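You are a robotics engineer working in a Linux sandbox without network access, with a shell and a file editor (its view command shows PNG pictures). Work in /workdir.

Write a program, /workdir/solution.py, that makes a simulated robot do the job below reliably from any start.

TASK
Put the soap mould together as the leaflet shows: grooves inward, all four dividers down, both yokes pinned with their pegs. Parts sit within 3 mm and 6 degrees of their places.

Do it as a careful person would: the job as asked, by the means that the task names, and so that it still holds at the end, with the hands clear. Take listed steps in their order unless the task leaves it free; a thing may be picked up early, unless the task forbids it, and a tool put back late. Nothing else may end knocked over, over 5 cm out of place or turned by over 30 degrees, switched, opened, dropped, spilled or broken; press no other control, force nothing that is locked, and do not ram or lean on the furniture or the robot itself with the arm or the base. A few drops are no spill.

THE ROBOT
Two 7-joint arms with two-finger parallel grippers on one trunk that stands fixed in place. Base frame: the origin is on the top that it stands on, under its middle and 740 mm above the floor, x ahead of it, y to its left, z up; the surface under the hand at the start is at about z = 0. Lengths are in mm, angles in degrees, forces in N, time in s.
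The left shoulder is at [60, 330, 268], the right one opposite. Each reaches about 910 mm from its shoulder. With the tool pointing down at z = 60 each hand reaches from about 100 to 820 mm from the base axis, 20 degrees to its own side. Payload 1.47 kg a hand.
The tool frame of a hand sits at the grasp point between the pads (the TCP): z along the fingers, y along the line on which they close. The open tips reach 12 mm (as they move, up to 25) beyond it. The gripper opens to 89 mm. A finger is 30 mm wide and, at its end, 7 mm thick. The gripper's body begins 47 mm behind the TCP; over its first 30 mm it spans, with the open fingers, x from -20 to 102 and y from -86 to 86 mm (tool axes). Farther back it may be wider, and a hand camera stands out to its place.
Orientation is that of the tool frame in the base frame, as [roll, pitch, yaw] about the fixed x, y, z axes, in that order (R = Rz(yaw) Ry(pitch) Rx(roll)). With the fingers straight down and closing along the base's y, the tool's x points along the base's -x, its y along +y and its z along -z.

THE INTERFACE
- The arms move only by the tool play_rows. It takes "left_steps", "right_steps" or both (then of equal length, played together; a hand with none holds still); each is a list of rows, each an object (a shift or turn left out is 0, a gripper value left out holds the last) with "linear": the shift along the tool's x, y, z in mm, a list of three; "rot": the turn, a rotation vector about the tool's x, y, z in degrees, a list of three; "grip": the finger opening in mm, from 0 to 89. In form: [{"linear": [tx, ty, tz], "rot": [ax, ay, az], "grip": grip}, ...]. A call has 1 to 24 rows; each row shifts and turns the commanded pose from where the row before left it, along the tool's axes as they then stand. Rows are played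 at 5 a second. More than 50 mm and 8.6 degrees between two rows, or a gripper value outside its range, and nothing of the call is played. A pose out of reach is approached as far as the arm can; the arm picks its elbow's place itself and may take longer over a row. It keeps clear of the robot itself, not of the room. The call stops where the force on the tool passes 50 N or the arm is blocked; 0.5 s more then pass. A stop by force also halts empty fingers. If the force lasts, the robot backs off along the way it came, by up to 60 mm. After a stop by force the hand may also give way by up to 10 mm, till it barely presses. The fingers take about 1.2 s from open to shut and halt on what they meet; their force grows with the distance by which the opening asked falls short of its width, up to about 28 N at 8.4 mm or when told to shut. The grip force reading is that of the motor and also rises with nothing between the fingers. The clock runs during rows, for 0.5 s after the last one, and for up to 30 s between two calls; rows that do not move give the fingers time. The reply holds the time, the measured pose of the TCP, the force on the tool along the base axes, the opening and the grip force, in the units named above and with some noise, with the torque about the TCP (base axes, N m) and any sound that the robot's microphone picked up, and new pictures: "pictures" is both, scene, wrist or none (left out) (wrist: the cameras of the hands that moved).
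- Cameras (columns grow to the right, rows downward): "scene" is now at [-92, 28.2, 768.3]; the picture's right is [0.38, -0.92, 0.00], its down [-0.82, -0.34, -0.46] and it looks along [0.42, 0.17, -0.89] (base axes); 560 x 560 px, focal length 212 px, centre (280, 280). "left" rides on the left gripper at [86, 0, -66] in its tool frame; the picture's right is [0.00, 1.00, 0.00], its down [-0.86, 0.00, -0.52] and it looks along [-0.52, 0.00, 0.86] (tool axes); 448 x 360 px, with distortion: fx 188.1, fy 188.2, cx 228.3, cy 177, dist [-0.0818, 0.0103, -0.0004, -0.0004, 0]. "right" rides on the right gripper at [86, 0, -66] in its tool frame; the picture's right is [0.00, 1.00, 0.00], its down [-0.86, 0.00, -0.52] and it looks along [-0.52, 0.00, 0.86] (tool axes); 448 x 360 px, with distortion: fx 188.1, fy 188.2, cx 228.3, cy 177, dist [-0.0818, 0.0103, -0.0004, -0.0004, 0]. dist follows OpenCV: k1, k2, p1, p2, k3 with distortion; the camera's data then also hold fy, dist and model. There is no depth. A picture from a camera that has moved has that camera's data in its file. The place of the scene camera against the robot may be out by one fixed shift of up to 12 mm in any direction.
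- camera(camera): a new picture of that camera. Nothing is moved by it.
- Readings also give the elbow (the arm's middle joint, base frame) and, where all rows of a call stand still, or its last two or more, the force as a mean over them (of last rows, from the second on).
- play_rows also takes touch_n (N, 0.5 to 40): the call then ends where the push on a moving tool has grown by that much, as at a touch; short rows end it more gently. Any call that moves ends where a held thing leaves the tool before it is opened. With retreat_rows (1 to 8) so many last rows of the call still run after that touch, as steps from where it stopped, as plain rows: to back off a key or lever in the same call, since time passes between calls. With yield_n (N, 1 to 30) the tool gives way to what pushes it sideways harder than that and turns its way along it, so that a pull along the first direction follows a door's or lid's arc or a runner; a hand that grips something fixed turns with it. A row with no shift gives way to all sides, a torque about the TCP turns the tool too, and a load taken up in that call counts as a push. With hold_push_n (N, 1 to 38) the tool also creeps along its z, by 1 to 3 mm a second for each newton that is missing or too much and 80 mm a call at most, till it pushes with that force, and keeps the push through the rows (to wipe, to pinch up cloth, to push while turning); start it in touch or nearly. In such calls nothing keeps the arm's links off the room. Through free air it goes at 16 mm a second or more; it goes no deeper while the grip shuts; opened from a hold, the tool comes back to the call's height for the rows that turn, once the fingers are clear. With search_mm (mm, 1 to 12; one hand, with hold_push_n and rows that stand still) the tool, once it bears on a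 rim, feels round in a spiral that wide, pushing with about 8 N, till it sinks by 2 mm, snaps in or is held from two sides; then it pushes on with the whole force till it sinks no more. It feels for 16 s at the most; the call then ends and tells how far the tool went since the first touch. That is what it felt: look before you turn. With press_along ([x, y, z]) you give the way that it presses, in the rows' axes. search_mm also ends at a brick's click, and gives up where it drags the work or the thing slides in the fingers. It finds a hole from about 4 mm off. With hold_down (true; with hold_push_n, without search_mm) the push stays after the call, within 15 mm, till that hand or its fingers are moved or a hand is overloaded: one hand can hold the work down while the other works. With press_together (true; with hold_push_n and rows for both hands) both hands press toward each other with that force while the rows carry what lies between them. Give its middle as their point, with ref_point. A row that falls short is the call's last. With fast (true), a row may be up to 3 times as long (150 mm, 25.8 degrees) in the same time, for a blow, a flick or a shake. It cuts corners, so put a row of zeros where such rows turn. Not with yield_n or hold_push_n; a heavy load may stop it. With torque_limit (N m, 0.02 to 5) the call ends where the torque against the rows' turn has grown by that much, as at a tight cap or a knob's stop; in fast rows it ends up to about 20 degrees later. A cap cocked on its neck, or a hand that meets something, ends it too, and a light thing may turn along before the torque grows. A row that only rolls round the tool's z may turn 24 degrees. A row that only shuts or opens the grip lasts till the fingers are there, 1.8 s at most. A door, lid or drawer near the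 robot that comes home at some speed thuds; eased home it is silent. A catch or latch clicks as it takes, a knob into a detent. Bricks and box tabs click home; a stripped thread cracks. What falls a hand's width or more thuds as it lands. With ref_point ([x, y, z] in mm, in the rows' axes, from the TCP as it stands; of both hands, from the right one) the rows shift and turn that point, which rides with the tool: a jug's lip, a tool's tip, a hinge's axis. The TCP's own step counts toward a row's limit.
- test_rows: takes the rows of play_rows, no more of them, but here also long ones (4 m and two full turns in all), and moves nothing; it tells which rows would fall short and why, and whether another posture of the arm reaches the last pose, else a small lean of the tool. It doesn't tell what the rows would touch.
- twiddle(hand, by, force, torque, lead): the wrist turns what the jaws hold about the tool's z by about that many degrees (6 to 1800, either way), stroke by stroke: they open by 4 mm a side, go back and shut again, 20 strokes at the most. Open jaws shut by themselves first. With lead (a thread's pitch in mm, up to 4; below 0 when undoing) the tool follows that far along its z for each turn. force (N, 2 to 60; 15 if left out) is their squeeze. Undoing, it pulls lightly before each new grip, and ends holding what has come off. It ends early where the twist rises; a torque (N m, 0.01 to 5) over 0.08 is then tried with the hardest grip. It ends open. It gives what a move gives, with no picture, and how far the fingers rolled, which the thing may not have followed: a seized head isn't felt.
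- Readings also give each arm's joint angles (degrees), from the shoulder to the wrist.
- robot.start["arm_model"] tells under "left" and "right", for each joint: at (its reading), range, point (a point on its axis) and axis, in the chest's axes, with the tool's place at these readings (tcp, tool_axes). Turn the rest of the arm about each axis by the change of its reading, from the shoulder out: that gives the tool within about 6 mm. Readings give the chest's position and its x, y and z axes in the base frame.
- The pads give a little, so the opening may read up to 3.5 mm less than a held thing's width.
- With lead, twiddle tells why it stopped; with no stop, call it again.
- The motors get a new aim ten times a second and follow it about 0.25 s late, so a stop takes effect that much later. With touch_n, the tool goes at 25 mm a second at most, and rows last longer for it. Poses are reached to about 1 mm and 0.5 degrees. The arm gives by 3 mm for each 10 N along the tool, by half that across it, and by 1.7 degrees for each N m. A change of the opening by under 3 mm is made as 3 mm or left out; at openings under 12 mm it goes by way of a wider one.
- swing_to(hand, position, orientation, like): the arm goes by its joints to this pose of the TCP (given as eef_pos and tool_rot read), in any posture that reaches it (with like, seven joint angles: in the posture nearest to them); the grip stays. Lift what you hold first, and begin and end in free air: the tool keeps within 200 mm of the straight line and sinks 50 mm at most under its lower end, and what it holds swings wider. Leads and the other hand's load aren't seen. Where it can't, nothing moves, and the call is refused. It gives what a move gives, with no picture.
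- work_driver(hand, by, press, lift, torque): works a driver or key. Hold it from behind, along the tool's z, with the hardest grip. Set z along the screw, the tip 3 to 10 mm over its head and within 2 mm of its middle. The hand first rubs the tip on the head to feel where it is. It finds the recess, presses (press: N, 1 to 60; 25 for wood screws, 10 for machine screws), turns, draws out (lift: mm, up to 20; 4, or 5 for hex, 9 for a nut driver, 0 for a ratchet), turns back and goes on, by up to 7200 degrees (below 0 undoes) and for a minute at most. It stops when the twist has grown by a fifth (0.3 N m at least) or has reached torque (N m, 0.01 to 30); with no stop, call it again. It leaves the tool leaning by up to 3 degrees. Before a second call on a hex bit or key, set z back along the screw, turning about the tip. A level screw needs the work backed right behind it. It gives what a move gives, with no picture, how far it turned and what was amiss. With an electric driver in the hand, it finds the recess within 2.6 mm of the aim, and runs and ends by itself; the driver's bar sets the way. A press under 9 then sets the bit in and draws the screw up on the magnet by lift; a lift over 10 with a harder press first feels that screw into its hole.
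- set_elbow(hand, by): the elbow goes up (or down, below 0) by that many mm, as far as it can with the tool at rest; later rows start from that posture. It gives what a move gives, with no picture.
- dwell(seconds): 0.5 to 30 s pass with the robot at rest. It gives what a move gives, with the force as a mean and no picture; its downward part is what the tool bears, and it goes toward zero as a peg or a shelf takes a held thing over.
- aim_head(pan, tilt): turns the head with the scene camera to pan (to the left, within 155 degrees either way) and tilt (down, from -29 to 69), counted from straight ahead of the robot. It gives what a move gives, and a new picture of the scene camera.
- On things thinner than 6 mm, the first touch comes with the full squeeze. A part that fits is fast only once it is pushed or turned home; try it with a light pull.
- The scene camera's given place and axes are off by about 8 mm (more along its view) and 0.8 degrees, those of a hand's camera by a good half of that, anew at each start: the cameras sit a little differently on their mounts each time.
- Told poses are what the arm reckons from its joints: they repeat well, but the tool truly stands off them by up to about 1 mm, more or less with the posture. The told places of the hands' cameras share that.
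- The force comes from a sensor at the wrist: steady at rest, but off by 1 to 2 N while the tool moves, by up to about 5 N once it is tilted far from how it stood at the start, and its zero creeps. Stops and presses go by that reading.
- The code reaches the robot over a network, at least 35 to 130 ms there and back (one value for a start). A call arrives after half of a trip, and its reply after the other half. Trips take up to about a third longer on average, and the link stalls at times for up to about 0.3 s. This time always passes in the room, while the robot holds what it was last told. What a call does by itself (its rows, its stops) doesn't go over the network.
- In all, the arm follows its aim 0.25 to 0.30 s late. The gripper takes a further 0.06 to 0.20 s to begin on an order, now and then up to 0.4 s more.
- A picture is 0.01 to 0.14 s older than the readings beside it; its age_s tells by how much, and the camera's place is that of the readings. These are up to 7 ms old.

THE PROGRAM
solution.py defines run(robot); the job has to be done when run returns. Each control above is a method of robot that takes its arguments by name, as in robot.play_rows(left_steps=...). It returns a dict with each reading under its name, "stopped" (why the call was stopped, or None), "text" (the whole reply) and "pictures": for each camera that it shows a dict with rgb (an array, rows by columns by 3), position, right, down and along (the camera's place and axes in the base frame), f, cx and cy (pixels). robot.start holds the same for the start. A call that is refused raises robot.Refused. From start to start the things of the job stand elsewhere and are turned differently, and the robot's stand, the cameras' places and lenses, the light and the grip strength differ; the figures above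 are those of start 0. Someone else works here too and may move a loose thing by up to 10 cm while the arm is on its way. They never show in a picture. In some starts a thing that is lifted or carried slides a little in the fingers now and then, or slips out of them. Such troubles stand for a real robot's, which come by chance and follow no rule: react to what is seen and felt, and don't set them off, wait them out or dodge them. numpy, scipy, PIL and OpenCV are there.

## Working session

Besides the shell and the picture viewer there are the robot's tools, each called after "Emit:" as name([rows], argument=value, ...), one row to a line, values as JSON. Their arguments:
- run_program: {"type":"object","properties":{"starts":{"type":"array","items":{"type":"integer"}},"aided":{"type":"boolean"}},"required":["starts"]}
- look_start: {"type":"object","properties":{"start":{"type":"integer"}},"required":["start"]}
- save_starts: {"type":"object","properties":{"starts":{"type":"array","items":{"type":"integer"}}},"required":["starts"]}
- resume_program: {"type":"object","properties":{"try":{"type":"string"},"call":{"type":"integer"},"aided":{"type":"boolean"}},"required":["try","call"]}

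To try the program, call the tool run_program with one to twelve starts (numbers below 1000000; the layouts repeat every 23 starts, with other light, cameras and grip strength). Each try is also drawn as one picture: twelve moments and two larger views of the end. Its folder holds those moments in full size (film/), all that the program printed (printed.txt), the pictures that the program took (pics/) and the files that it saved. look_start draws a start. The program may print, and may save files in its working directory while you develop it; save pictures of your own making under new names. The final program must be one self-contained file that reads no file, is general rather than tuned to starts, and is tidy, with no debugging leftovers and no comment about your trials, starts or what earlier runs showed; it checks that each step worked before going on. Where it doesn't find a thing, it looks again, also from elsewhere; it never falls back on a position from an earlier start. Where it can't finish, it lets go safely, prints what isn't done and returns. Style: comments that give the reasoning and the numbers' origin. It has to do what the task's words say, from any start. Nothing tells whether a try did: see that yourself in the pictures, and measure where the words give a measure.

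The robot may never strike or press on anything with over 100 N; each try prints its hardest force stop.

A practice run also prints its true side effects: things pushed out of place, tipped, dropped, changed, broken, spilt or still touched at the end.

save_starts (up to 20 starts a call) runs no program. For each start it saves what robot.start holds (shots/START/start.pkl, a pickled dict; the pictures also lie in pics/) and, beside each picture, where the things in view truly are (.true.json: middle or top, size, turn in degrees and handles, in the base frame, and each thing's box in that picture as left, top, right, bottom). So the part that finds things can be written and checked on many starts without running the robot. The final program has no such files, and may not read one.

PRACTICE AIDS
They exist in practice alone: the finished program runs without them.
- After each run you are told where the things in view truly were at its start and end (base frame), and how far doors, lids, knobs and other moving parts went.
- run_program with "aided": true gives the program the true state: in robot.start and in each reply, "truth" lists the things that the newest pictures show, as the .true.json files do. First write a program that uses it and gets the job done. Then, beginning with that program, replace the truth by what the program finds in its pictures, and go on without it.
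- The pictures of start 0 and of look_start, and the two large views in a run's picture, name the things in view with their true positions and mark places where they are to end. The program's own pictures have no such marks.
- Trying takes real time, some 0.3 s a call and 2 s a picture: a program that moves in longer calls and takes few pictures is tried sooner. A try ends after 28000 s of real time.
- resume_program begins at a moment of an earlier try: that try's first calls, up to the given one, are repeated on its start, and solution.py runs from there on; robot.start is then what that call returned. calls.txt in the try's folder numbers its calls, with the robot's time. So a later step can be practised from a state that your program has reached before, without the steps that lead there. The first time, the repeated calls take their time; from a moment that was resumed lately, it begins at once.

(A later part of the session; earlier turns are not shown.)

```bash
cd /workdir; ls -la . src dev runs; cat src/10_geometry.py src/15_consts.py src/20_shapes.py
```

```text
.:
total 64
drwxr-xr-x  8 agent agent  4096 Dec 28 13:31 .
drwxr-xr-x 22 root  root   4096 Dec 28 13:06 ..
drwxr-xr-x  2 agent agent  4096 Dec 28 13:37 dev
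drwxr-xr-x  2 agent agent  4096 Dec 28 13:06 pics
drwxr-xr-x 20 agent agent  4096 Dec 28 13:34 runs
drwxr-xr-x 28 agent agent  4096 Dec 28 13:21 shots
-rw-r--r--  1 agent agent 22234 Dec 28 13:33 solution.py
drwxr-xr-x  2 agent agent  4096 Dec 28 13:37 src
drwxr-xr-x  3 agent agent  4096 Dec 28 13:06 start0
-rw-r--r--  1 agent agent   763 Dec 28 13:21 tab.py

dev:
total 47180
drwxr-xr-x 2 agent agent     4096 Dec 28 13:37 .
drwxr-xr-x 8 agent agent     4096 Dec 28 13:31 ..
-rw-r--r-- 1 agent agent  2112839 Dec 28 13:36 a.png
-rw-r--r-- 1 agent agent  2372064 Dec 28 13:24 b.png
-rw-r--r-- 1 agent agent 42617717 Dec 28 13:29 ba0.pkl
-rw-r--r-- 1 agent agent     3584 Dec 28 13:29 ba0.py
-rw-r--r-- 1 agent agent     1970 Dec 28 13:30 ba1.py
-rwxr-xr-x 1 agent agent       81 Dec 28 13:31 build.sh
-rw-r--r-- 1 agent agent   988738 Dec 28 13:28 c.png
-rw-r--r-- 1 agent agent     1169 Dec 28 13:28 cam0.py
-rw-r--r-- 1 agent agent     1869 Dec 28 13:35 col.py
-rw-r--r-- 1 agent agent     1216 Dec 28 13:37 det.py
-rw-r--r-- 1 agent agent     1380 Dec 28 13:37 env.py
-rw-r--r-- 1 agent agent      854 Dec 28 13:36 fing.py
-rw-r--r-- 1 agent agent     1448 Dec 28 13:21 lay.py
-rw-r--r-- 1 agent agent    74568 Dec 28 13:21 lay0.png
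-rw-r--r-- 1 agent agent    75437 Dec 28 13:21 lay1.png
-rw-r--r-- 1 agent agent     1875 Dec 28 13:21 lib0.py
-rw-r--r-- 1 agent agent      516 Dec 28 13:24 mont.py
-rw-r--r-- 1 agent agent     1173 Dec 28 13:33 t_survey.py

runs:
total 80
drwxr-xr-x 20 agent agent 4096 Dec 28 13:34 .
drwxr-xr-x  8 agent agent 4096 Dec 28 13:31 ..
drwxr-xr-x  3 agent agent 4096 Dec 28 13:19 002_start1
drwxr-xr-x  4 agent agent 4096 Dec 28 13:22 004_start1
drwxr-xr-x  4 agent agent 4096 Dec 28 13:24 005_start1
drwxr-xr-x  4 agent agent 4096 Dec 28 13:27 006_start1
drwxr-xr-x  4 agent agent 4096 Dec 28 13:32 007_start12
drwxr-xr-x  4 agent agent 4096 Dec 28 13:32 007_start17
drwxr-xr-x  4 agent agent 4096 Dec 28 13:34 008_start0
drwxr-xr-x  4 agent agent 4096 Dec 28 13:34 008_start1
drwxr-xr-x  4 agent agent 4096 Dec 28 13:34 008_start10
drwxr-xr-x  4 agent agent 4096 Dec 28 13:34 008_start2
drwxr-xr-x  4 agent agent 4096 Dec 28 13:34 008_start20
drwxr-xr-x  4 agent agent 4096 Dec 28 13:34 008_start3
drwxr-xr-x  4 agent agent 4096 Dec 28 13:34 008_start4
drwxr-xr-x  4 agent agent 4096 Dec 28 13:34 008_start5
drwxr-xr-x  4 agent agent 4096 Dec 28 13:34 008_start6
drwxr-xr-x  4 agent agent 4096 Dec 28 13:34 008_start7
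drwxr-xr-x  4 agent agent 4096 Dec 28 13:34 008_start8
drwxr-xr-x  4 agent agent 4096 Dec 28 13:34 008_start9

src:
total 52
drwxr-xr-x 2 agent agent  4096 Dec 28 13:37 .
drwxr-xr-x 8 agent agent  4096 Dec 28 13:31 ..
-rw-r--r-- 1 agent agent  1779 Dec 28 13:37 10_geometry.py
-rw-r--r-- 1 agent agent  1428 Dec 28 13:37 15_consts.py
-rw-r--r-- 1 agent agent  4484 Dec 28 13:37 20_shapes.py
-rw-r--r-- 1 agent agent 12924 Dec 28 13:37 30_fit.py
-rw-r--r-- 1 agent agent  6180 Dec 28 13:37 35_find.py
-rw-r--r-- 1 agent agent  3962 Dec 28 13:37 40_arm.py
import functools
import itertools

import cv2
import numpy as np
from scipy import ndimage
from scipy.spatial.transform import Rotation

# ---------------------------------------------------------------- poses
# A pose is a 4 x 4 matrix. Lengths are in mm, angles in degrees, forces in N.


def pose(at=(0, 0, 0), turn=(0, 0, 0)):
    """The pose at a point, turned by a rotation vector."""
    T = np.eye(4)
    T[:3, :3] = Rotation.from_rotvec(np.radians(turn)).as_matrix()
    T[:3, 3] = at
    return T


def shift(x=0.0, y=0.0, z=0.0):
    return pose((x, y, z))


def spin(x=0.0, y=0.0, z=0.0):
    return pose(turn=(x, y, z))


def inv(T):
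    out = np.eye(4)
    out[:3, :3] = T[:3, :3].T
    out[:3, 3] = -T[:3, :3].T @ T[:3, 3]
    return out


def apply(T, points):
    return np.asarray(points, float) @ T[:3, :3].T + T[:3, 3]


def turn_of(R):
    return np.degrees(Rotation.from_matrix(R[:3, :3]).as_rotvec())


def offset(T, T0):
    """Shift and turn that lead from T0 to T, in the axes that both are given in."""
    return np.r_[T[:3, 3] - T0[:3, 3], turn_of(T[:3, :3] @ T0[:3, :3].T)]


def moved(T, step):
    """T shifted and turned about its own origin: the reverse of offset."""
    out = pose(T[:3, 3] + step[:3], step[3:])
    out[:3, :3] = out[:3, :3] @ T[:3, :3]
    return out


def yaw_of(T):
    return np.degrees(np.arctan2(T[1, 0], T[0, 0]))


def wrap(angle, period=360.0):
    return (angle + period / 2) % period - period / 2


def norm(v):
    return np.linalg.norm(v, axis=-1)


def box(x, y, z):
    """An upright box as its two corners; a single number stands for -it to +it."""
    return np.array([(-r, r) if np.isscalar(r) else sorted(r) for r in (x, y, z)], float).T


def corners(b):
    return np.array(list(itertools.product(*b.T)))


# ---------------------------------------------------------------- the robot
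# Links in the arm's plane as (out, up) at zero angles, from robot.start['arm_model'].
UPPER_ARM, FOREARM, WRIST = np.array([52.5, 293.0]), np.array([-77.5, 342.5]), np.array([76.0, 247.0])
# The hand camera in the tool frame, as told: it leans 31 degrees toward the fingers.
HAND_CAMERA = shift(86.5, 0, -66.5) @ spin(y=-31.14) @ spin(z=90)
# Likely errors, as three shifts and three turns: a camera on its mount, an arm at its told pose.
CAMERA_MOUNT = np.array([4, 4, 8, 0.35, 0.35, 0.35])
ARM_SLACK = np.array([0.35, 0.35, 0.35, 0.04, 0.04, 0.04])
EDGE_NOISE = 0.4                # pixels, on a clear edge


def tip_reach(opening):
    """How far the finger tips stand beyond the TCP: they come forward on an arc as they shut."""
    return np.interp(opening, (0, 20, 40, 60, 75, 89), (25, 24.8, 23.3, 20, 16.5, 12))


def gripper_boxes(opening):
    """The hand in the tool frame, as its camera shows it: tips, fingers, links, body."""
    tip, half = tip_reach(opening), opening / 2
    pieces = [(15, half, half + 7, tip - 17, tip), (15, half, half + 12, tip - 37, tip - 15),
              (18, half + 2, half + 22, tip - 50, tip - 35), (18, half + 2, half + 42, -50, tip - 45)]
    return np.array([box(x, (s * y0, s * y1), (z0, z1)) for x, y0, y1, z0, z1 in pieces for s in (1, -1)]
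                    + [box((-20, 45), 86, (-120, -47))])


class Shape:
    """A part as boxes less cut-outs, with the edges that a camera can see on it.

    Its origin is the middle of its underside, x runs along it and y through its thickness.
    """

    def __init__(self, name, colour, solids, cuts=(), rings=(), rods=()):
        self.name, self.colour, self.rods = name, colour, rods
        self.bounds = np.array([np.min(solids, (0, 1)), np.max(solids, (0, 1))])
        self.size = self.bounds[1] - self.bounds[0]
        grid = [np.unique(np.array([*solids, *cuts])[:, :, k]) for k in range(3)]
        mids = np.stack(np.meshgrid(*[(g[1:] + g[:-1]) / 2 for g in grid], indexing='ij'), -1)
        full = np.zeros(mids.shape[:3], bool)
        for blocks, value in ((solids, True), (cuts, False)):
            for b in blocks:
                full[((mids > b[0]) & (mids < b[1])).all(-1)] = value
        self.boxes = self._merge_cells(grid, full)
        edges = [] if rods else self._find_edges(grid, full)
        for x, y, z, radius in rings:
            a = np.linspace(0, 2 * np.pi, 13)
            # The chords' middles, where they are sampled, lie on the circle.
            r = radius / np.cos(a[1] / 2)
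            rim = np.c_[x + r * np.cos(a), y + r * np.sin(a), np.full(13, z)]
            edges += list(zip(rim[:-1], rim[1:]))
        self.edges = np.array(edges)

    @staticmethod
    def _merge_cells(grid, full):
        left, boxes = full.copy(), []
        while left.any():
            lo = np.argwhere(left)[0]
            hi = lo + 1
            for k in (2, 1, 0):
                while hi[k] < full.shape[k]:
                    hi[k] += 1
                    if not full[tuple(map(slice, lo, hi))].all():
                        hi[k] -= 1
                        break
            left[tuple(map(slice, lo, hi))] = False
            boxes.append([[g[i] for g, i in zip(grid, end)] for end in (lo, hi)])
        return np.array(boxes)

    @staticmethod
    def _find_edges(grid, full):
        """A grid line is an edge where one or three of the four cells round it are filled."""
        edges = []
        for k in range(3):
            a, b = (k + 1) % 3, (k + 2) % 3
            f = np.pad(full.transpose(k, a, b), 1).astype(int)
            odd = (f[:, 1:, 1:] + f[:, :-1, 1:] + f[:, 1:, :-1] + f[:, :-1, :-1]) % 2
            for i, j in np.argwhere(odd.any(0)):
                for run in np.flatnonzero(np.diff(odd[:, i, j])).reshape(-1, 2):
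                    ends = np.zeros((2, 3))
                    ends[:, k], ends[:, a], ends[:, b] = grid[k][run], grid[a][i], grid[b][j]
                    edges.append(ends)
        return edges

    def edges_from(self, eye):
        """The edges, with the outlines of the round pieces as they show from a point."""
        edges = list(self.edges)
        for radius, z0, z1 in self.rods:
            a = np.arctan2(eye[1], eye[0])
            half = np.arccos(radius / max(norm(eye[:2]), radius))
            for b in (a - half, a + half):
                edges.append([[radius * np.cos(b), radius * np.sin(b), z] for z in (z0, z1)])
        return np.array(edges)


# ---------------------------------------------------------------- the kit
# Sizes come from fitting these shapes to close-up pictures; the play is 0.5 to 1 mm a side.
POCKET_Y, POCKET_FLOOR, BASE_TOP, RIM = 45.5, 11.0, 20.0, 77.0
END_X, DIVIDER_X = (-104.2, 104.2), (-58.5, -19.5, 19.5, 58.5)
HOLDER_X, HOLDER_FLOOR = (-105, -55, -5, 45), 4.0
YOKE_LEGS, PEG_SHANK = 16.0, 30.0

BASE = Shape('mould base', 'red', [box(150, 72, (0, BASE_TOP))],
             [box(130.5, (y - 8.5, y + 8.5), (POCKET_FLOOR, BASE_TOP)) for y in (-POCKET_Y, POCKET_Y)])
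# The grooves face -y.
SIDE = Shape('grooved side', 'ochre', [box(130, 8, (0, 66))],
             [box((x - half, x + half), (-8, -2.9), (0, 66))
              for places, half in ((END_X, 9.75), (DIVIDER_X, 3.25)) for x in places])
END = Shape('end block', 'red', [box(41.5, 9, (0, 56.5))], rings=[(0, 0, 56.5, 4.4)])
DIVIDER = Shape('divider', 'green', [box(41.6, 2.5, (0, 56)), box(15.7, 2.5, (56, 76))])
YOKE = Shape('yoke', 'blue', [box(68, 10, (0, 30))], [box(54, 10, (0, YOKE_LEGS))], rings=[(0, 0, 30, 4.4)])
PEG = Shape('peg', 'red', [box(2.3, 2.3, (0, PEG_SHANK)), box(6.3, 6.3, (PEG_SHANK, 49))],
            rings=[(0, 0, PEG_SHANK, 9), (0, 0, 45.7, 9)], rods=[(3.3, 2, PEG_SHANK), (9, PEG_SHANK, 45.7)])
HOLDER = Shape('divider holder', 'green', [box(130, 50, (0, 18))], rings=[(105, y, 18, 4.6) for y in (-25, 25)])
```

```bash
cd /workdir; cat src/00* src/30_fit.py
```

```text
# ---------------------------------------------------------------- pictures
class Camera:
    """What has been learnt about how a camera truly sits on its mount."""

    def __init__(self):
        self.error = np.zeros(6)                # shift and turn, in the camera's own axes
        self.table_hue = np.zeros(2)


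class View:
    """A picture, the pose it was taken from, and the hand in it."""

    def __init__(self, picture, camera, hand, opening=89.0):
        self.camera, self.hand, self.opening = camera, hand, opening
        self.rgb = picture['rgb'].astype(np.float32)
        axes = np.array([picture[k] for k in ('right', 'down', 'along')], float).T
        self.told = pose(picture['position'], turn_of(axes))
        self.tool = self.told @ inv(HAND_CAMERA)
        self.focal = np.array([picture['f'], picture['fy']])
        self.centre = np.array([picture['cx'], picture['cy']]) - 0.5   # told from the pixels' corner
        self.dist = picture['dist']
        self.slack = np.zeros(6)                # how far the arm stood off its told pose

    @property
    def eye(self):
        error = self.camera.error + self.slack
        return self.told @ pose(error[:3], error[3:])

    def pixels(self, q):
        """Where points, given in the camera's axes, show in the picture."""
        k1, k2, p1, p2 = self.dist[:4]
        depth = np.maximum(q[..., 2], 1e-3)
        x, y = np.clip(q[..., 0] / depth, -4, 4), np.clip(q[..., 1] / depth, -4, 4)
        r2 = x * x + y * y
        d = 1 + k1 * r2 + k2 * r2 * r2
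        u = x * d + 2 * p1 * x * y + p2 * (r2 + 2 * x * x)
        v = y * d + 2 * p2 * x * y + p1 * (r2 + 2 * y * y)
        return np.stack([u, v], -1) * self.focal + self.centre

    def project(self, points):
        return self.pixels(apply(inv(self.eye), points))

    def inside(self, uv, margin=3):
        h, w = self.rgb.shape[:2]
        return ((uv > margin) & (uv < (w - 1 - margin, h - 1 - margin))).all(-1)

    def shows(self, points):
        """The points' pixels, and which of them are in the picture and not behind the hand."""
        q = apply(inv(self.eye), points)
        uv = self.pixels(q)
        ok = self.inside(uv) & (q[..., 2] > 15)
        return uv, ok & (sample(self.hand_mask, uv) == 0)

    def outline(self, T, boxes, grow):
        """The pixels that the boxes cover."""
        mask = np.zeros(self.rgb.shape[:2], np.uint8)
        blend = np.linspace(0, 1, 7)[:, None, None, None]
        for b in boxes:
            q = apply(inv(self.eye) @ T, corners(b))
            q = (q[:, None] * blend + q * (1 - blend)).reshape(-1, 3)
            q = q[q[:, 2] > 0.4 * norm(q[:, :2])]
            if len(q) > 2:
                cv2.fillConvexPoly(mask, cv2.convexHull(np.rint(self.pixels(q)).astype(np.int32)), 255)
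        return cv2.dilate(mask, np.ones((2 * grow + 1, 2 * grow + 1), np.uint8))

    def hand_mask(self):
        return self.outline(self.tool, gripper_boxes(self.opening), 4)

    def hue(self):
        """Red against green and green against blue, which shade leaves much the same."""
        log = np.log(cv2.GaussianBlur(self.rgb, (0, 0), 1.0) + 3)
        return log[..., :2] - log[..., 1:]

    def colours(self):
        """How much each pixel looks like each material, judged against the table's hue."""
        a, b = np.moveaxis(self.hue - self.camera.table_hue, -1, 0).astype(np.float32)
        red = ramp(a - 0.42 * b, 0.04, 0.10)
        return {'red': red,
                'ochre': ramp(a, 0.05, 0.11) * ramp(b, 0.06, 0.16) * (1 - red),
                'green': ramp(-a, 0.10, 0.18) * ramp(b - a, 0.0, 0.08),
                'blue': ramp(-b, 0.36, 0.48),
                'table': ramp(np.abs(a - 0.3 * b), 0.06, 0.03) * ramp(np.abs(b - 0.05), 0.2, 0.13)}

    def blockers(self):
        fat = gripper_boxes(self.opening) + np.array([[-1.2], [1.2]])
        return [(self.tool, fat)]


def ramp(value, zero, one):
    return np.clip((value - zero) / (one - zero), 0, 1)


def sample(image, uv):
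    flat = uv.reshape(-1, 2).astype(np.float32)
    count = len(flat)
    flat = np.pad(flat, ((0, 1024 - count % 1024), (0, 0))).reshape(-1, 1024, 2)
    out = cv2.remap(image, flat, None, cv2.INTER_LINEAR, borderMode=cv2.BORDER_REPLICATE)
    return out.reshape(-1, *image.shape[2:])[:count].reshape(*uv.shape[:-1], *image.shape[2:])


def hidden(eye, points, blockers):
    """Which points lie behind one of the boxes, as seen from the eye."""
    out = np.zeros(len(points), bool)
    for T, boxes in blockers:
        back = inv(T)
        start = apply(back, eye)
        ray = (apply(back, points) - start)[:, None] + 1e-9
        # The boxes are shrunk a little so that they do not hide their own edges.
        t0, t1 = (boxes[:, 0] + 0.05 - start) / ray, (boxes[:, 1] - 0.05 - start) / ray
        enter, leave = np.minimum(t0, t1).max(-1), np.maximum(t0, t1).min(-1)
        out |= ((enter < leave) & (enter < 1) & (enter > 0)).any(-1)
    return out


# ---------------------------------------------------------------- fitting shapes to pictures
class Body:
    """A thing with a pose: on the table (no parent), on another body, or in a hand."""

    def __init__(self, shape, T, sigma, parent=None):
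        self.shape = shape
        self.put(T, sigma, parent)

    def put(self, T, sigma, parent=None):
        """Expect it at T, to within sigma (three shifts, three turns), in its parent's axes."""
        self.T, self.expected, self.sigma, self.parent = T, T, np.array(sigma, float), parent

    def frame(self, view=None):
        if self.parent is None:
            return np.eye(4)
        if isinstance(self.parent, Body):
            return self.parent.world(view)
        return view.eye @ inv(HAND_CAMERA @ pose(view.camera.error[:3], view.camera.error[3:]))

    def world(self, view=None):
        return self.frame(view) @ self.T


class Edges:
    """Points on a body's edges that a view shows, and where the picture has those edges."""

    def __init__(self, view, body, blockers, step=7.0):
        self.view, self.body = view, body
        T = body.world(view)
        to_camera = inv(view.eye) @ T
        ends = body.shape.edges_from(inv(to_camera)[:3, 3])
        lengths = norm(ends[:, 1] - ends[:, 0])
        # Cut the edges into pieces of about `step` pixels at their nearest.
        nearest = np.maximum(norm(apply(to_camera, ends.mean(1))) - lengths / 4, 50)
        counts = np.ceil(lengths * view.focal[0] / nearest / step).astype(int)
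        edge = np.repeat(np.arange(len(ends)), counts)
        along = np.concatenate([(np.arange(n) + 0.5) / n for n in counts])
        run = (ends[:, 1] - ends[:, 0])[edge]
        points = ends[edge, 0] + run * along[:, None]
        piece = run / counts[edge, None]
        uv = view.pixels(apply(to_camera, points))
        span = (view.pixels(apply(to_camera, points + piece / 2)) - uv) * 2
        keep = view.inside(uv) & (apply(to_camera, points)[:, 2] > 15) & (norm(span) > 0.8)
        keep[keep] = ~hidden(view.eye[:3, 3], apply(T, points[keep]), blockers)
        self.points, self.uv, self.span, self.edge = points[keep], uv[keep], span[keep], edge[keep]
        self.along = along[keep]
        self.length = norm(self.span)
        self.normal = self.span[:, ::-1] * (1, -1) / self.length[:, None]

    def gaps(self, others):
        """Pixels from each point to the next edge beside it."""
        uv, normal, length = (np.concatenate([getattr(e, k) for e in others])
                              for k in ('uv', 'normal', 'length'))
        own = np.concatenate([e.edge if e is self else -np.ones(len(e.edge)) for e in others])
        tangent = self.span / self.length[:, None]
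        across = np.abs(self.normal @ uv.T - (self.normal * self.uv).sum(1)[:, None])
        along = np.abs(tangent @ uv.T - (tangent * self.uv).sum(1)[:, None])
        beside = ((along < length / 2 + 0.2) & (np.abs(self.normal @ normal.T) > 0.8)
                  & (self.edge[:, None] != own))
        return np.where(beside, across, 99).min(1, initial=99)

    def measure(self, reach, others):
        """Look up to `reach` pixels to both sides for the clearest change of colour."""
        steps = np.arange(-2 * reach - 3, 2 * reach + 3.5) / 2
        uv = (self.uv[:, None, None] + self.normal[:, None, None] * steps[:, None, None]
              + self.span[:, None, None] * np.linspace(-0.35, 0.35, 5)[:, None])
        profile = sample(self.view.rgb, uv).mean(2)
        level = profile.mean((1, 2))[:, None] + 25
        change = profile[:, 3:] + profile[:, 2:-1] - profile[:, 1:-2] - profile[:, :-3]
        steps = steps[:-3] + 0.75
        # Shadows change the brightness only, so a change of hue counts for more.
        hue = profile.mean(1, keepdims=True) + 1
        hue /= norm(hue)[..., None]
        bright = (change * hue).sum(-1)
        strength = np.sqrt(bright ** 2 + 4 * norm(change - bright[..., None] * hue) ** 2) / level
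        mid = strength[:, 1:-1]
        peaks = np.where((mid >= strength[:, :-2]) & (mid >= strength[:, 2:]), mid, 0)
        rank = np.minimum(peaks, 0.4 + peaks / 10) * np.exp(-(steps[1:-1] / reach) ** 2)
        rows, best = np.arange(len(rank)), rank.argmax(1)
        a, b, c = (strength[rows, best + k] for k in range(3))
        self.found = steps[best + 1] + np.clip((a - c) / (a - 2 * b + c - 1e-9), -1, 1) / 4
        self.strength = peaks[rows, best]
        # Edges under 3 pixels apart blur into each other; faint ones drown in the grain.
        self.apart = np.clip((self.gaps(others) - 1.5) / 2, 0.03, 1)
        self.weight = (self.apart * np.clip(self.length / 6, 0, 1)
                       * np.clip((self.strength - 0.08) / 0.3, 0, 1))

    def residual(self):
        q = apply(inv(self.view.eye) @ self.body.world(self.view), self.points)
        return ((self.view.pixels(q) - self.uv) * self.normal).sum(1) - self.found, q


def trace(view, bodies, scenery, reach):
    blockers = view.blockers() + [(b.world(view), b.shape.boxes) for b in {*bodies, *scenery}]
    traces = [e for e in (Edges(view, b, blockers) for b in bodies) if len(e.uv)]
    for e in traces:
        e.measure(reach, traces)
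    return traces


def fit(views, bodies, scenery=(), reaches=(4, 3, 2, 2), calibrate=False, steady=False):
    """Move the bodies till their edges lie on the pictures' edges (robust Gauss-Newton).

    With `calibrate` the cameras' mounts are fitted too. Returns the edges as last measured.
    """
    cameras = list({v.camera: 0 for v in views}) if calibrate else []
    loose = [] if steady or len(views) == 1 else views
    sigma = np.concatenate([b.sigma for b in bodies] + [CAMERA_MOUNT for _ in cameras]
                           + [ARM_SLACK for _ in loose])
    slots = {key: 6 * k + np.arange(6) for k, key in enumerate([*bodies, *cameras, *loose])}
    traces = []
    for reach in reaches:
        traces = [e for view in views for e in trace(view, bodies, scenery, reach)]
        for cut in (1.5 * reach, reach, 0.6 * reach):
            state = np.concatenate([offset(b.T, b.expected) for b in bodies]
                                   + [c.error for c in cameras] + [v.slack for v in loose])
            H, g = np.diag(sigma ** -2.0), state / sigma ** 2
            for e in traces:
                r, q = e.residual()
                columns, J = jacobian(e, q, slots)
                w = e.weight * np.clip(1 - (r / cut) ** 2, 0, 1) ** 2 / EDGE_NOISE ** 2
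                H[np.ix_(columns, columns)] += J.T @ (J * w[:, None])
                g[columns] += J.T @ (r * w)
            step = -np.linalg.solve(H, g)
            for b in bodies:
                b.T = moved(b.T, step[slots[b]])
            for c in cameras:
                c.error = c.error + step[slots[c]]
            for v in loose:
                v.slack = v.slack + step[slots[v]]
    spread = np.sqrt(np.diag(np.linalg.inv(H)))
    for key in [*bodies, *cameras]:
        key.spread = spread[slots[key]]
    return traces


def jacobian(e, q, slots):
    """How the edge points' residuals change with the unknowns that they depend on."""
    view = e.view
    here = view.pixels(q)
    slope = np.stack([((view.pixels(q + d) - here) * e.normal).sum(1) / 0.01
                      for d in np.eye(3) * 0.01], 1)
    blocks, body, eye = {}, e.body, inv(view.eye)
    while isinstance(body, Body):
        frame = eye @ body.frame(view)
        arm = q - apply(frame, body.T[:3, 3])
        blocks[body] = np.c_[slope @ frame[:3, :3], np.radians(np.cross(arm, slope)) @ frame[:3, :3]]
        body = body.parent
    blocks[view.camera] = -np.c_[slope, np.radians(np.cross(q, slope))]
    if body is None:
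        blocks[view] = blocks[view.camera]
    keys = [k for k in blocks if k in slots]
    return np.concatenate([slots[k] for k in keys]), np.hstack([blocks[k] for k in keys])cat: 'src/00*': No such file or directory
```

```bash
cd /workdir; cat src/35_find.py src/40_arm.py dev/env.py dev/det.py dev/t_survey.py dev/lay.py dev/mont.py dev/build.sh
```

```text
# ---------------------------------------------------------------- finding things
ON_TABLE = (8, 8, 0.1, 0.03, 0.03, 8)           # a thing that rests there can only slide and turn
IN_HOLDER = (0.5, 0.5, 0.1, 0.7, 0.1, 0.5)
CELL = 3.0                                      # mm; a little more than a survey picture's pixel


def first_calibration(views):
    """Place a camera roughly by its own open fingers, and learn the table's hue in it."""
    camera = views[0].camera
    grey = cv2.GaussianBlur(np.mean([v.rgb for v in views], (0, 3)), (0, 0), 1.0)
    half, tip, t = views[0].opening / 2, tip_reach(views[0].opening), np.linspace(0.15, 0.85, 6)[:, None]
    # The finger's edges that stand against the background, each with the way into the finger.
    rims = [((15, half + 1, tip), (15, half + 7, tip), (-1, 0, -1)),
            ((15, half, tip), (-15, half, tip), (0, 1, -1)),
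            ((-15, half, tip), (-15, half, tip - 30), (1, 1, 0)),
            ((15, half + 7, tip), (15, half + 7, tip - 15), (-1, -1, 0))]
    pairs = np.array([[(a + t * np.subtract(b, a) + k * np.array(inward)) * (1, s, 1)
                       for a, b, inward in rims for s in (1, -1)] for k in (0.8, -0.8)])
    q = apply(inv(HAND_CAMERA), pairs.reshape(2, -1, 3))
    across = np.arange(-14, 14.1)
    shifts = np.array(list(itertools.product(across, across, 2 * across)))
    inner, outer = (sample(np.log(grey + 5), views[0].pixels(side - shifts[:, None])) for side in q)
    camera.error[:3] = shifts[np.minimum(outer - inner, 0.6).mean(1).argmax()]
    # Between the arms and before the leaflet, most of what shows is bare table.
    spots = np.array(list(itertools.product(range(130, 480, 10), range(-370, 500, 10), [0])))
    camera.table_hue = np.median(np.concatenate(
        [sample(v.hue, uv[ok]) for v in views for uv, ok in [v.shows(spots)]]), 0)


class Chart:
    """A region of the table, on which the pictures are laid over one another."""

    def __init__(self, views, low, high, cell=CELL):
        self.views, self.cell = views, cell
        self.xy = np.stack(np.meshgrid(*(np.arange(a, b, cell) for a, b in zip(low, high)), indexing='ij'), -1)

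    def share(self, colour, height, known=()):
        """How much each cell has that colour at that height, leaving out what known things cover."""
        points = np.concatenate([self.xy, np.full_like(self.xy[..., :1], height)], -1)
        total, weight = np.zeros((2, *self.xy.shape[:2]), np.float32)
        for view in self.views:
            uv, ok = view.shows(points)
            covered = np.zeros(view.rgb.shape[:2], np.uint8)
            for body in known:
                covered |= view.outline(body.world(view), body.shape.boxes, 2)
            w = (ok & (sample(covered, uv) == 0)) * (400 / norm(points - view.eye[:3, 3])) ** 2
            total += w * sample(view.colours[colour], uv)
            weight += w
        return total / (weight + 0.05)

    def table(self):
        """The table's outline: the hull of the largest patch of its colour."""
        wood = ndimage.binary_opening(self.share('table', 0) > 0.5, iterations=3)
        labels = ndimage.label(wood)[0]
        largest = labels == np.bincount(labels[wood]).argmax()
        return cv2.convexHull(self.xy[largest].astype(np.float32))[:, 0]

    def candidates(self, shape, rest, known, count):
        """The likeliest poses for a shape lying as in `rest`: its colour inside, another around."""
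        extent = apply(rest, corners(shape.bounds))
        low, high = extent.min(0), extent.max(0)
        half, middle = (high - low)[:2] / 2, (high + low) / 2
        share = self.share(shape.colour, middle[2] + (high - low)[2] * 0.15, known)
        span = int((norm(half) + 30) / self.cell)
        grid = np.stack(np.meshgrid(*[np.arange(-span, span + 1) * self.cell] * 2, indexing='ij'), -1)
        yaws = np.arange(0, 180, np.clip(400 / half.max(), 3, 30))
        scores = []
        for yaw in yaws:
            beyond = (np.abs(grid @ spin(z=yaw)[:2, :2]) - half).max(-1)
            inside, around = ramp(beyond, 1, -2), ramp(np.abs(beyond - 13), 9, 6)
            kernel = inside / inside.sum() - around / around.sum()
            scores.append(cv2.filter2D(share, -1, kernel.astype(np.float32), borderType=cv2.BORDER_CONSTANT))
        best, turn = np.max(scores, 0), np.argmax(scores, 0)
        found = []
        while len(found) < count and best.max() > 0.15:
            cell = np.unravel_index(best.argmax(), best.shape)
            found.append(pose((*self.xy[cell], 0), (0, 0, yaws[turn[cell]])) @ shift(*-middle[:2]) @ rest)
            best[norm(self.xy - self.xy[cell]) < max(20, half.max() / 2)] = 0
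        return found


def agreement(traces):
    """The share of the edges' length along which the pictures do have an edge."""
    hit = total = 0.0
    for e in traces:
        weight = e.apart * np.minimum(e.length, 6)
        hit += (weight * ramp(e.strength, 0.08, 0.25) * ramp(np.abs(e.residual()[0]), 1.0, 0.5)).sum()
        total += weight.sum()
    return hit / (total + 10)


def likeness(views, body, scenery):
    """How much the pictures have the body's colour where they should show it."""
    grid = np.array(list(itertools.product((0.15, 0.5, 0.85), repeat=3)))
    boxes = body.shape.boxes
    points = (boxes[:, :1] + grid * (boxes[:, 1:] - boxes[:, :1])).reshape(-1, 3)
    volume = np.repeat(np.prod(boxes[:, 1] - boxes[:, 0], 1), len(grid))
    hit = total = 0.0
    for view in views:
        world = apply(body.world(view), points)
        uv, ok = view.shows(world)
        ok &= ~hidden(view.eye[:3, 3], world, [(b.world(view), b.shape.boxes) for b in scenery if b is not body])
        weight = ok * volume / volume.sum() * (400 / norm(world - view.eye[:3, 3])) ** 2
        hit += (weight * sample(view.colours[body.shape.colour], uv)).sum()
        total += weight.sum()
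    return hit / (total + 0.02)


def settle(views, body, scenery, reaches=(3, 2)):
    """Fit one body, leaving the views as they are, and say from 0 to 1 how well it matches."""
    traces = fit(views, [body], scenery, reaches, steady=True)
    return agreement(traces) * likeness(views, body, scenery)


# ---------------------------------------------------------------- the arms
class Trouble(Exception):
    """A step did not work out; the text says how."""


def upright(at, heading):
    """The tool pointing down at a point, its camera looking along the heading."""
    return pose(at, (0, 0, heading)) @ spin(y=180)


def heading_of(T):
    return yaw_of(T) + 180


class Arm:
    def __init__(self, robot, name, readings):
        self.robot, self.name, self.readings = robot, name, readings
        self.side = 1 if name == 'left' else -1
        model = readings['arm_model'][name]
        self.shoulder = np.array(model['point'][1]) + readings['chest position']
        self.camera = Camera()
        self.aim = self.pose                    # rows add up from the commanded pose

    @property
    def pose(self):
        T = pose(self.readings[self.name + '_eef_pos'])
        T[:3, :3] = Rotation.from_euler('xyz', self.readings[self.name + '_tool_rot'], True).as_matrix()
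        return T

    @property
    def force(self):
        return np.array(self.readings[self.name + '_ft_force'])

    @property
    def opening(self):
        return self.readings[self.name + '_gripper_width']

    @property
    def joints(self):
        return np.array(self.readings[self.name + '_joint angles'])

    def posture(self, T):
        """Joint angles for a tool that points down, with the elbow straight up; None if out of reach."""
        x, y, z = T[:3, 3] - self.shoulder
        azimuth = np.degrees(np.arctan2(y, x))
        wrist = np.array([np.hypot(x, y) - WRIST[0], z + WRIST[1]])
        a, b, d = norm(UPPER_ARM), norm(FOREARM), norm(wrist)
        if not abs(a - b) < d < a + b:
            return None
        lean = lambda v: np.degrees(np.arctan2(*v))
        opposite = lambda p, q, r: np.degrees(np.arccos((p * p + q * q - r * r) / (2 * p * q)))
        j2 = lean(wrist) - opposite(a, d, b) - lean(UPPER_ARM)
        j4 = 180 - opposite(a, b, d) + lean(UPPER_ARM) - lean(FOREARM)
        j7 = self.side * wrap(yaw_of(T) - azimuth)
        return np.array([-self.side * azimuth, j2, 0, j4, 0, 180 - j2 - j4, j7])

    def note(self, reply):
        self.readings.update(reply)
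        if reply['stopped']:
            self.aim = self.pose
        return reply['stopped']

    def swing(self, T):
        """Go by the joints, which also undoes any drift of the elbow."""
        angles = Rotation.from_matrix(T[:3, :3]).as_euler('xyz', True)
        reply = self.robot.swing_to(hand=self.name, position=T[:3, 3].tolist(),
                                    orientation=angles.tolist(), like=self.posture(T).tolist())
        self.aim = T
        return self.note(reply)

    def play(self, poses, grip=None, **options):
        """Play one row for each pose. Returns why the call was stopped, if it was."""
        for first in range(0, len(poses), 24):
            rows = []
            for T in poses[first:first + 24]:
                step = inv(self.aim) @ T
                rows.append({'linear': step[:3, 3].tolist(), 'rot': turn_of(step).tolist()})
                self.aim = T
            if grip is not None:
                rows[0]['grip'] = float(grip)
            stopped = self.note(self.robot.play_rows(**{self.name + '_steps': rows}, **options))
            if stopped:
                return stopped
        return None

    def line(self, T, step=40.0, start=None):
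        """The poses on the straight way to T."""
        start = self.aim if start is None else start
        way = offset(T, start)
        count = max(1, int(np.ceil(max(norm(way[:3]) / step, norm(way[3:]) / 8))))
        return [moved(start, way * k / count) for k in range(1, count + 1)]

    def move(self, T, step=40.0, **options):
        return self.play(self.line(T, step), **options)

    def look(self):
        picture = self.robot.camera(camera=self.name)['pictures'][self.name]
        return View(picture, self.camera, self.name, self.opening)
import glob,pickle,time,sys,os
for f in sorted(glob.glob('/workdir/src/*.py')): exec(compile(open(f).read(),f,'exec'))
from mont import bright,mont,load
np.set_printoptions(precision=2,suppress=True,linewidth=160)
SH={'mould base':BASE,'grooved side':SIDE,'end block':END,'blue yoke':YOKE,'divider':DIVIDER,'divider holder':HOLDER,'locking peg':PEG}
def true_bodies(truth):
    B=[]
    for t in truth:
        if t['name'] in SH and not t['tilt']:
            y=t['yaw']+(90 if t['name'] in('end block','blue yoke','divider') else 0)
            B.append(Body(SH[t['name']],pose(t['centre'][:2]+[t['foot_top_z'][0]],(0,0,y)),(.5,.5,.05,.02,.02,.5)))
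    return B
def draw(view,traces,s=3):
    im=cv2.resize(bright(view.rgb),None,fx=s,fy=s,interpolation=cv2.INTER_CUBIC)
    for e in traces:
        if e.view is not view: continue
        r,q=e.residual();uv=view.pixels(q)
        for p,sp,rr,w in zip(uv,e.span,r,e.weight):
            c=(0,255,0) if abs(rr)<.7 else (255,0,0)
            if w<.1:c=(0,200,255)
            a=((p-sp*.15+.5)*s-.5)*16;b=((p+sp*.15+.5)*s-.5)*16
            cv2.line(im,tuple(a.astype(int).tolist()),tuple(b.astype(int).tolist()),c,1,cv2.LINE_AA,4)
    return im
def survey_of(d):
    log,tr=pickle.load(open(d+'/survey.pkl','rb'))
    cams={h:Camera() for h in('left','right')}
    return [View(p,cams[c],c) for c,p in log if c!='scene'],tr,cams
from env import *
LY=shift(z=9)@spin(y=84)@shift(z=-38)
for d in sorted(glob.glob('../runs/00[78]_start*')):
    t0=time.time()
    V,tr,cams=survey_of(d);B=true_bodies(tr)
    for h in cams: first_calibration([v for v in V if v.hand==h])
    e0=[c.error.copy() for c in cams.values()]
    tab=Chart(V,(-200,-1100),(900,1300),8).table()
    lo,hi=tab.min(0),tab.max(0)
    ch=Chart(V,lo,hi);known=[];out=[]
    for sh,n in((BASE,1),(HOLDER,1),(SIDE,2),(YOKE,2),(END,2),(PEG,2)):
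        c=[]
        for T in ch.candidates(sh,np.eye(4),known,n+3):
            b=Body(sh,T,ON_TABLE);s=settle(V,b,known);c.append((s,b))
        c.sort(key=lambda x:-x[0])
        err=lambda b:min([norm(b.T[:3,3]-t.T[:3,3]) for t in B if t.shape is sh])
        out.append(sh.name[:4]+' '+' '.join('%.2f/%.0f'%(s,err(b)) for s,b in c[:n+1]))
        known+=[b for s,b in c[:n]]
        if sh is HOLDER: known+=[b for b in B if b.shape is DIVIDER]
    fit(V,known,reaches=(3,2,2),calibrate=True)
    print(d[-8:],lo,hi,[t['centre'][1] for t in tr if t['name']=='soap pot'],*[(c.error-e)[:3].round(1) for c,e in zip(cams.values(),e0)],np.std([v.slack[:3] for v in V]).round(2),'%.1fs'%(time.time()-t0))
    print('    ',' | '.join(out))
import pickle,time
def run(robot):
    rd=dict(robot.start); arms={h:Arm(robot,h,rd) for h in('left','right')}
    log=[];truth={}
    def snap(a):
        r=robot.camera(camera=a if isinstance(a,str) else a.name)
        log.append((list(r['pictures'])[0],list(r['pictures'].values())[0]))
        for t in r['truth']: truth[(t['name'],tuple(t['centre']))]=t
    def sw(a,T):
        try: s=a.swing(T)
        except robot.Refused as e: print('refused',e,T[:3,3],heading_of(T));return
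        if s: print(s)
    for a in arms.values():
        T=a.aim.copy();T[2,3]=340;a.move(T)
    for a in arms.values():
        sw(a,upright((440,a.side*380,340),180))
    for a in arms.values():
        s=a.side
        snap(a)
        for x,y,h in((440,110,180),(330,140,90),(340,330,-90)):
            sw(a,upright((x,s*y,340),s*h));snap(a)
        pot=[t for t in truth.values() if t['name']=='soap pot']
        edge=pot[0]['centre'][1]+250 if pot else 800
        if s<0: edge=1440-edge
        if edge>760: sw(a,upright((390,s*(edge-280),340),-s*150));snap(a)
        else: sw(a,upright((440,s*380,340),180))
    pickle.dump((log,list(truth.values())),open('survey.pkl','wb'))
import json,pickle,sys,cv2,numpy as np
def things(s):
    seen={}
    for c in ['scene','left','right']:
        for t in json.load(open(f'/workdir/shots/{s}/pics/000_{c}.true.json'))['things']:
            seen[(t['name'],tuple(t['centre']))]=t
    return list(seen.values())
if __name__=='__main__':
  col={'mould base':(0,0,200),'grooved side':(0,140,255),'end block':(0,160,0),'blue yoke':(255,0,0),'locking peg':(200,0,200),'divider':(0,0,0),'divider holder':(120,120,120),'leaflet':(0,200,200),'soap pot':(200,200,0)}
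  ims=[]
  for s in range(24):
    im=np.full((300,520,3),255,np.uint8)
    P=lambda x,y:(int(260-y*.29),int(250-x*.29))
    for t in things(s):
        a=np.radians(t['yaw']);R=np.array([[np.cos(a),-np.sin(a)],[np.sin(a),np.cos(a)]])
        pts=[P(*(R@np.array([i*t['size'][0]/2,j*t['size'][1]/2])+t['centre'][:2])) for i,j in((1,1),(1,-1),(-1,-1),(-1,1))]
        cv2.polylines(im,[np.array(pts)],True,col[t['name']],1)
        if t['name'] in('grooved side','mould base'):
            cv2.line(im,P(*t['centre'][:2]),P(*(R@np.array([0,40])+t['centre'][:2])),col[t['name']],1)
    for y in(330,-330): cv2.circle(im,P(60,y),18,(0,0,0),1)
    cv2.circle(im,P(0,0),4,(0,0,0),1)
    cv2.putText(im,str(s),(5,20),0,.7,(0,0,0),2)
    cv2.rectangle(im,(0,0),(519,299),(0,0,0))
    ims.append(im)
  for k in range(2):
    cv2.imwrite(f'/workdir/dev/lay{k}.png',np.vstack([np.hstack(ims[k*12+i*3:k*12+i*3+3]) for i in range(4)]))
import cv2,glob,numpy as np,sys,pickle
def load(f):
    r=pickle.load(open(f,'rb')); return list(r['pictures'].values())[0]
def bright(rgb,g=.7): return (255*(rgb/255.)**g).clip(0,255).astype(np.uint8)
def mont(ims,n,out):
    h=max(i.shape[0] for i in ims); w=max(i.shape[1] for i in ims)
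    ims=[np.pad(i,((0,h-i.shape[0]),(0,w-i.shape[1]),(0,0))) for i in ims]
    while len(ims)%n: ims.append(np.zeros_like(ims[0]))
    cv2.imwrite(out,np.vstack([np.hstack(ims[i:i+n]) for i in range(0,len(ims),n)])[:,:,::-1])
#!/bin/bash
# build.sh out files...
cd /workdir; cat src/*.py "$@" > solution.py
```

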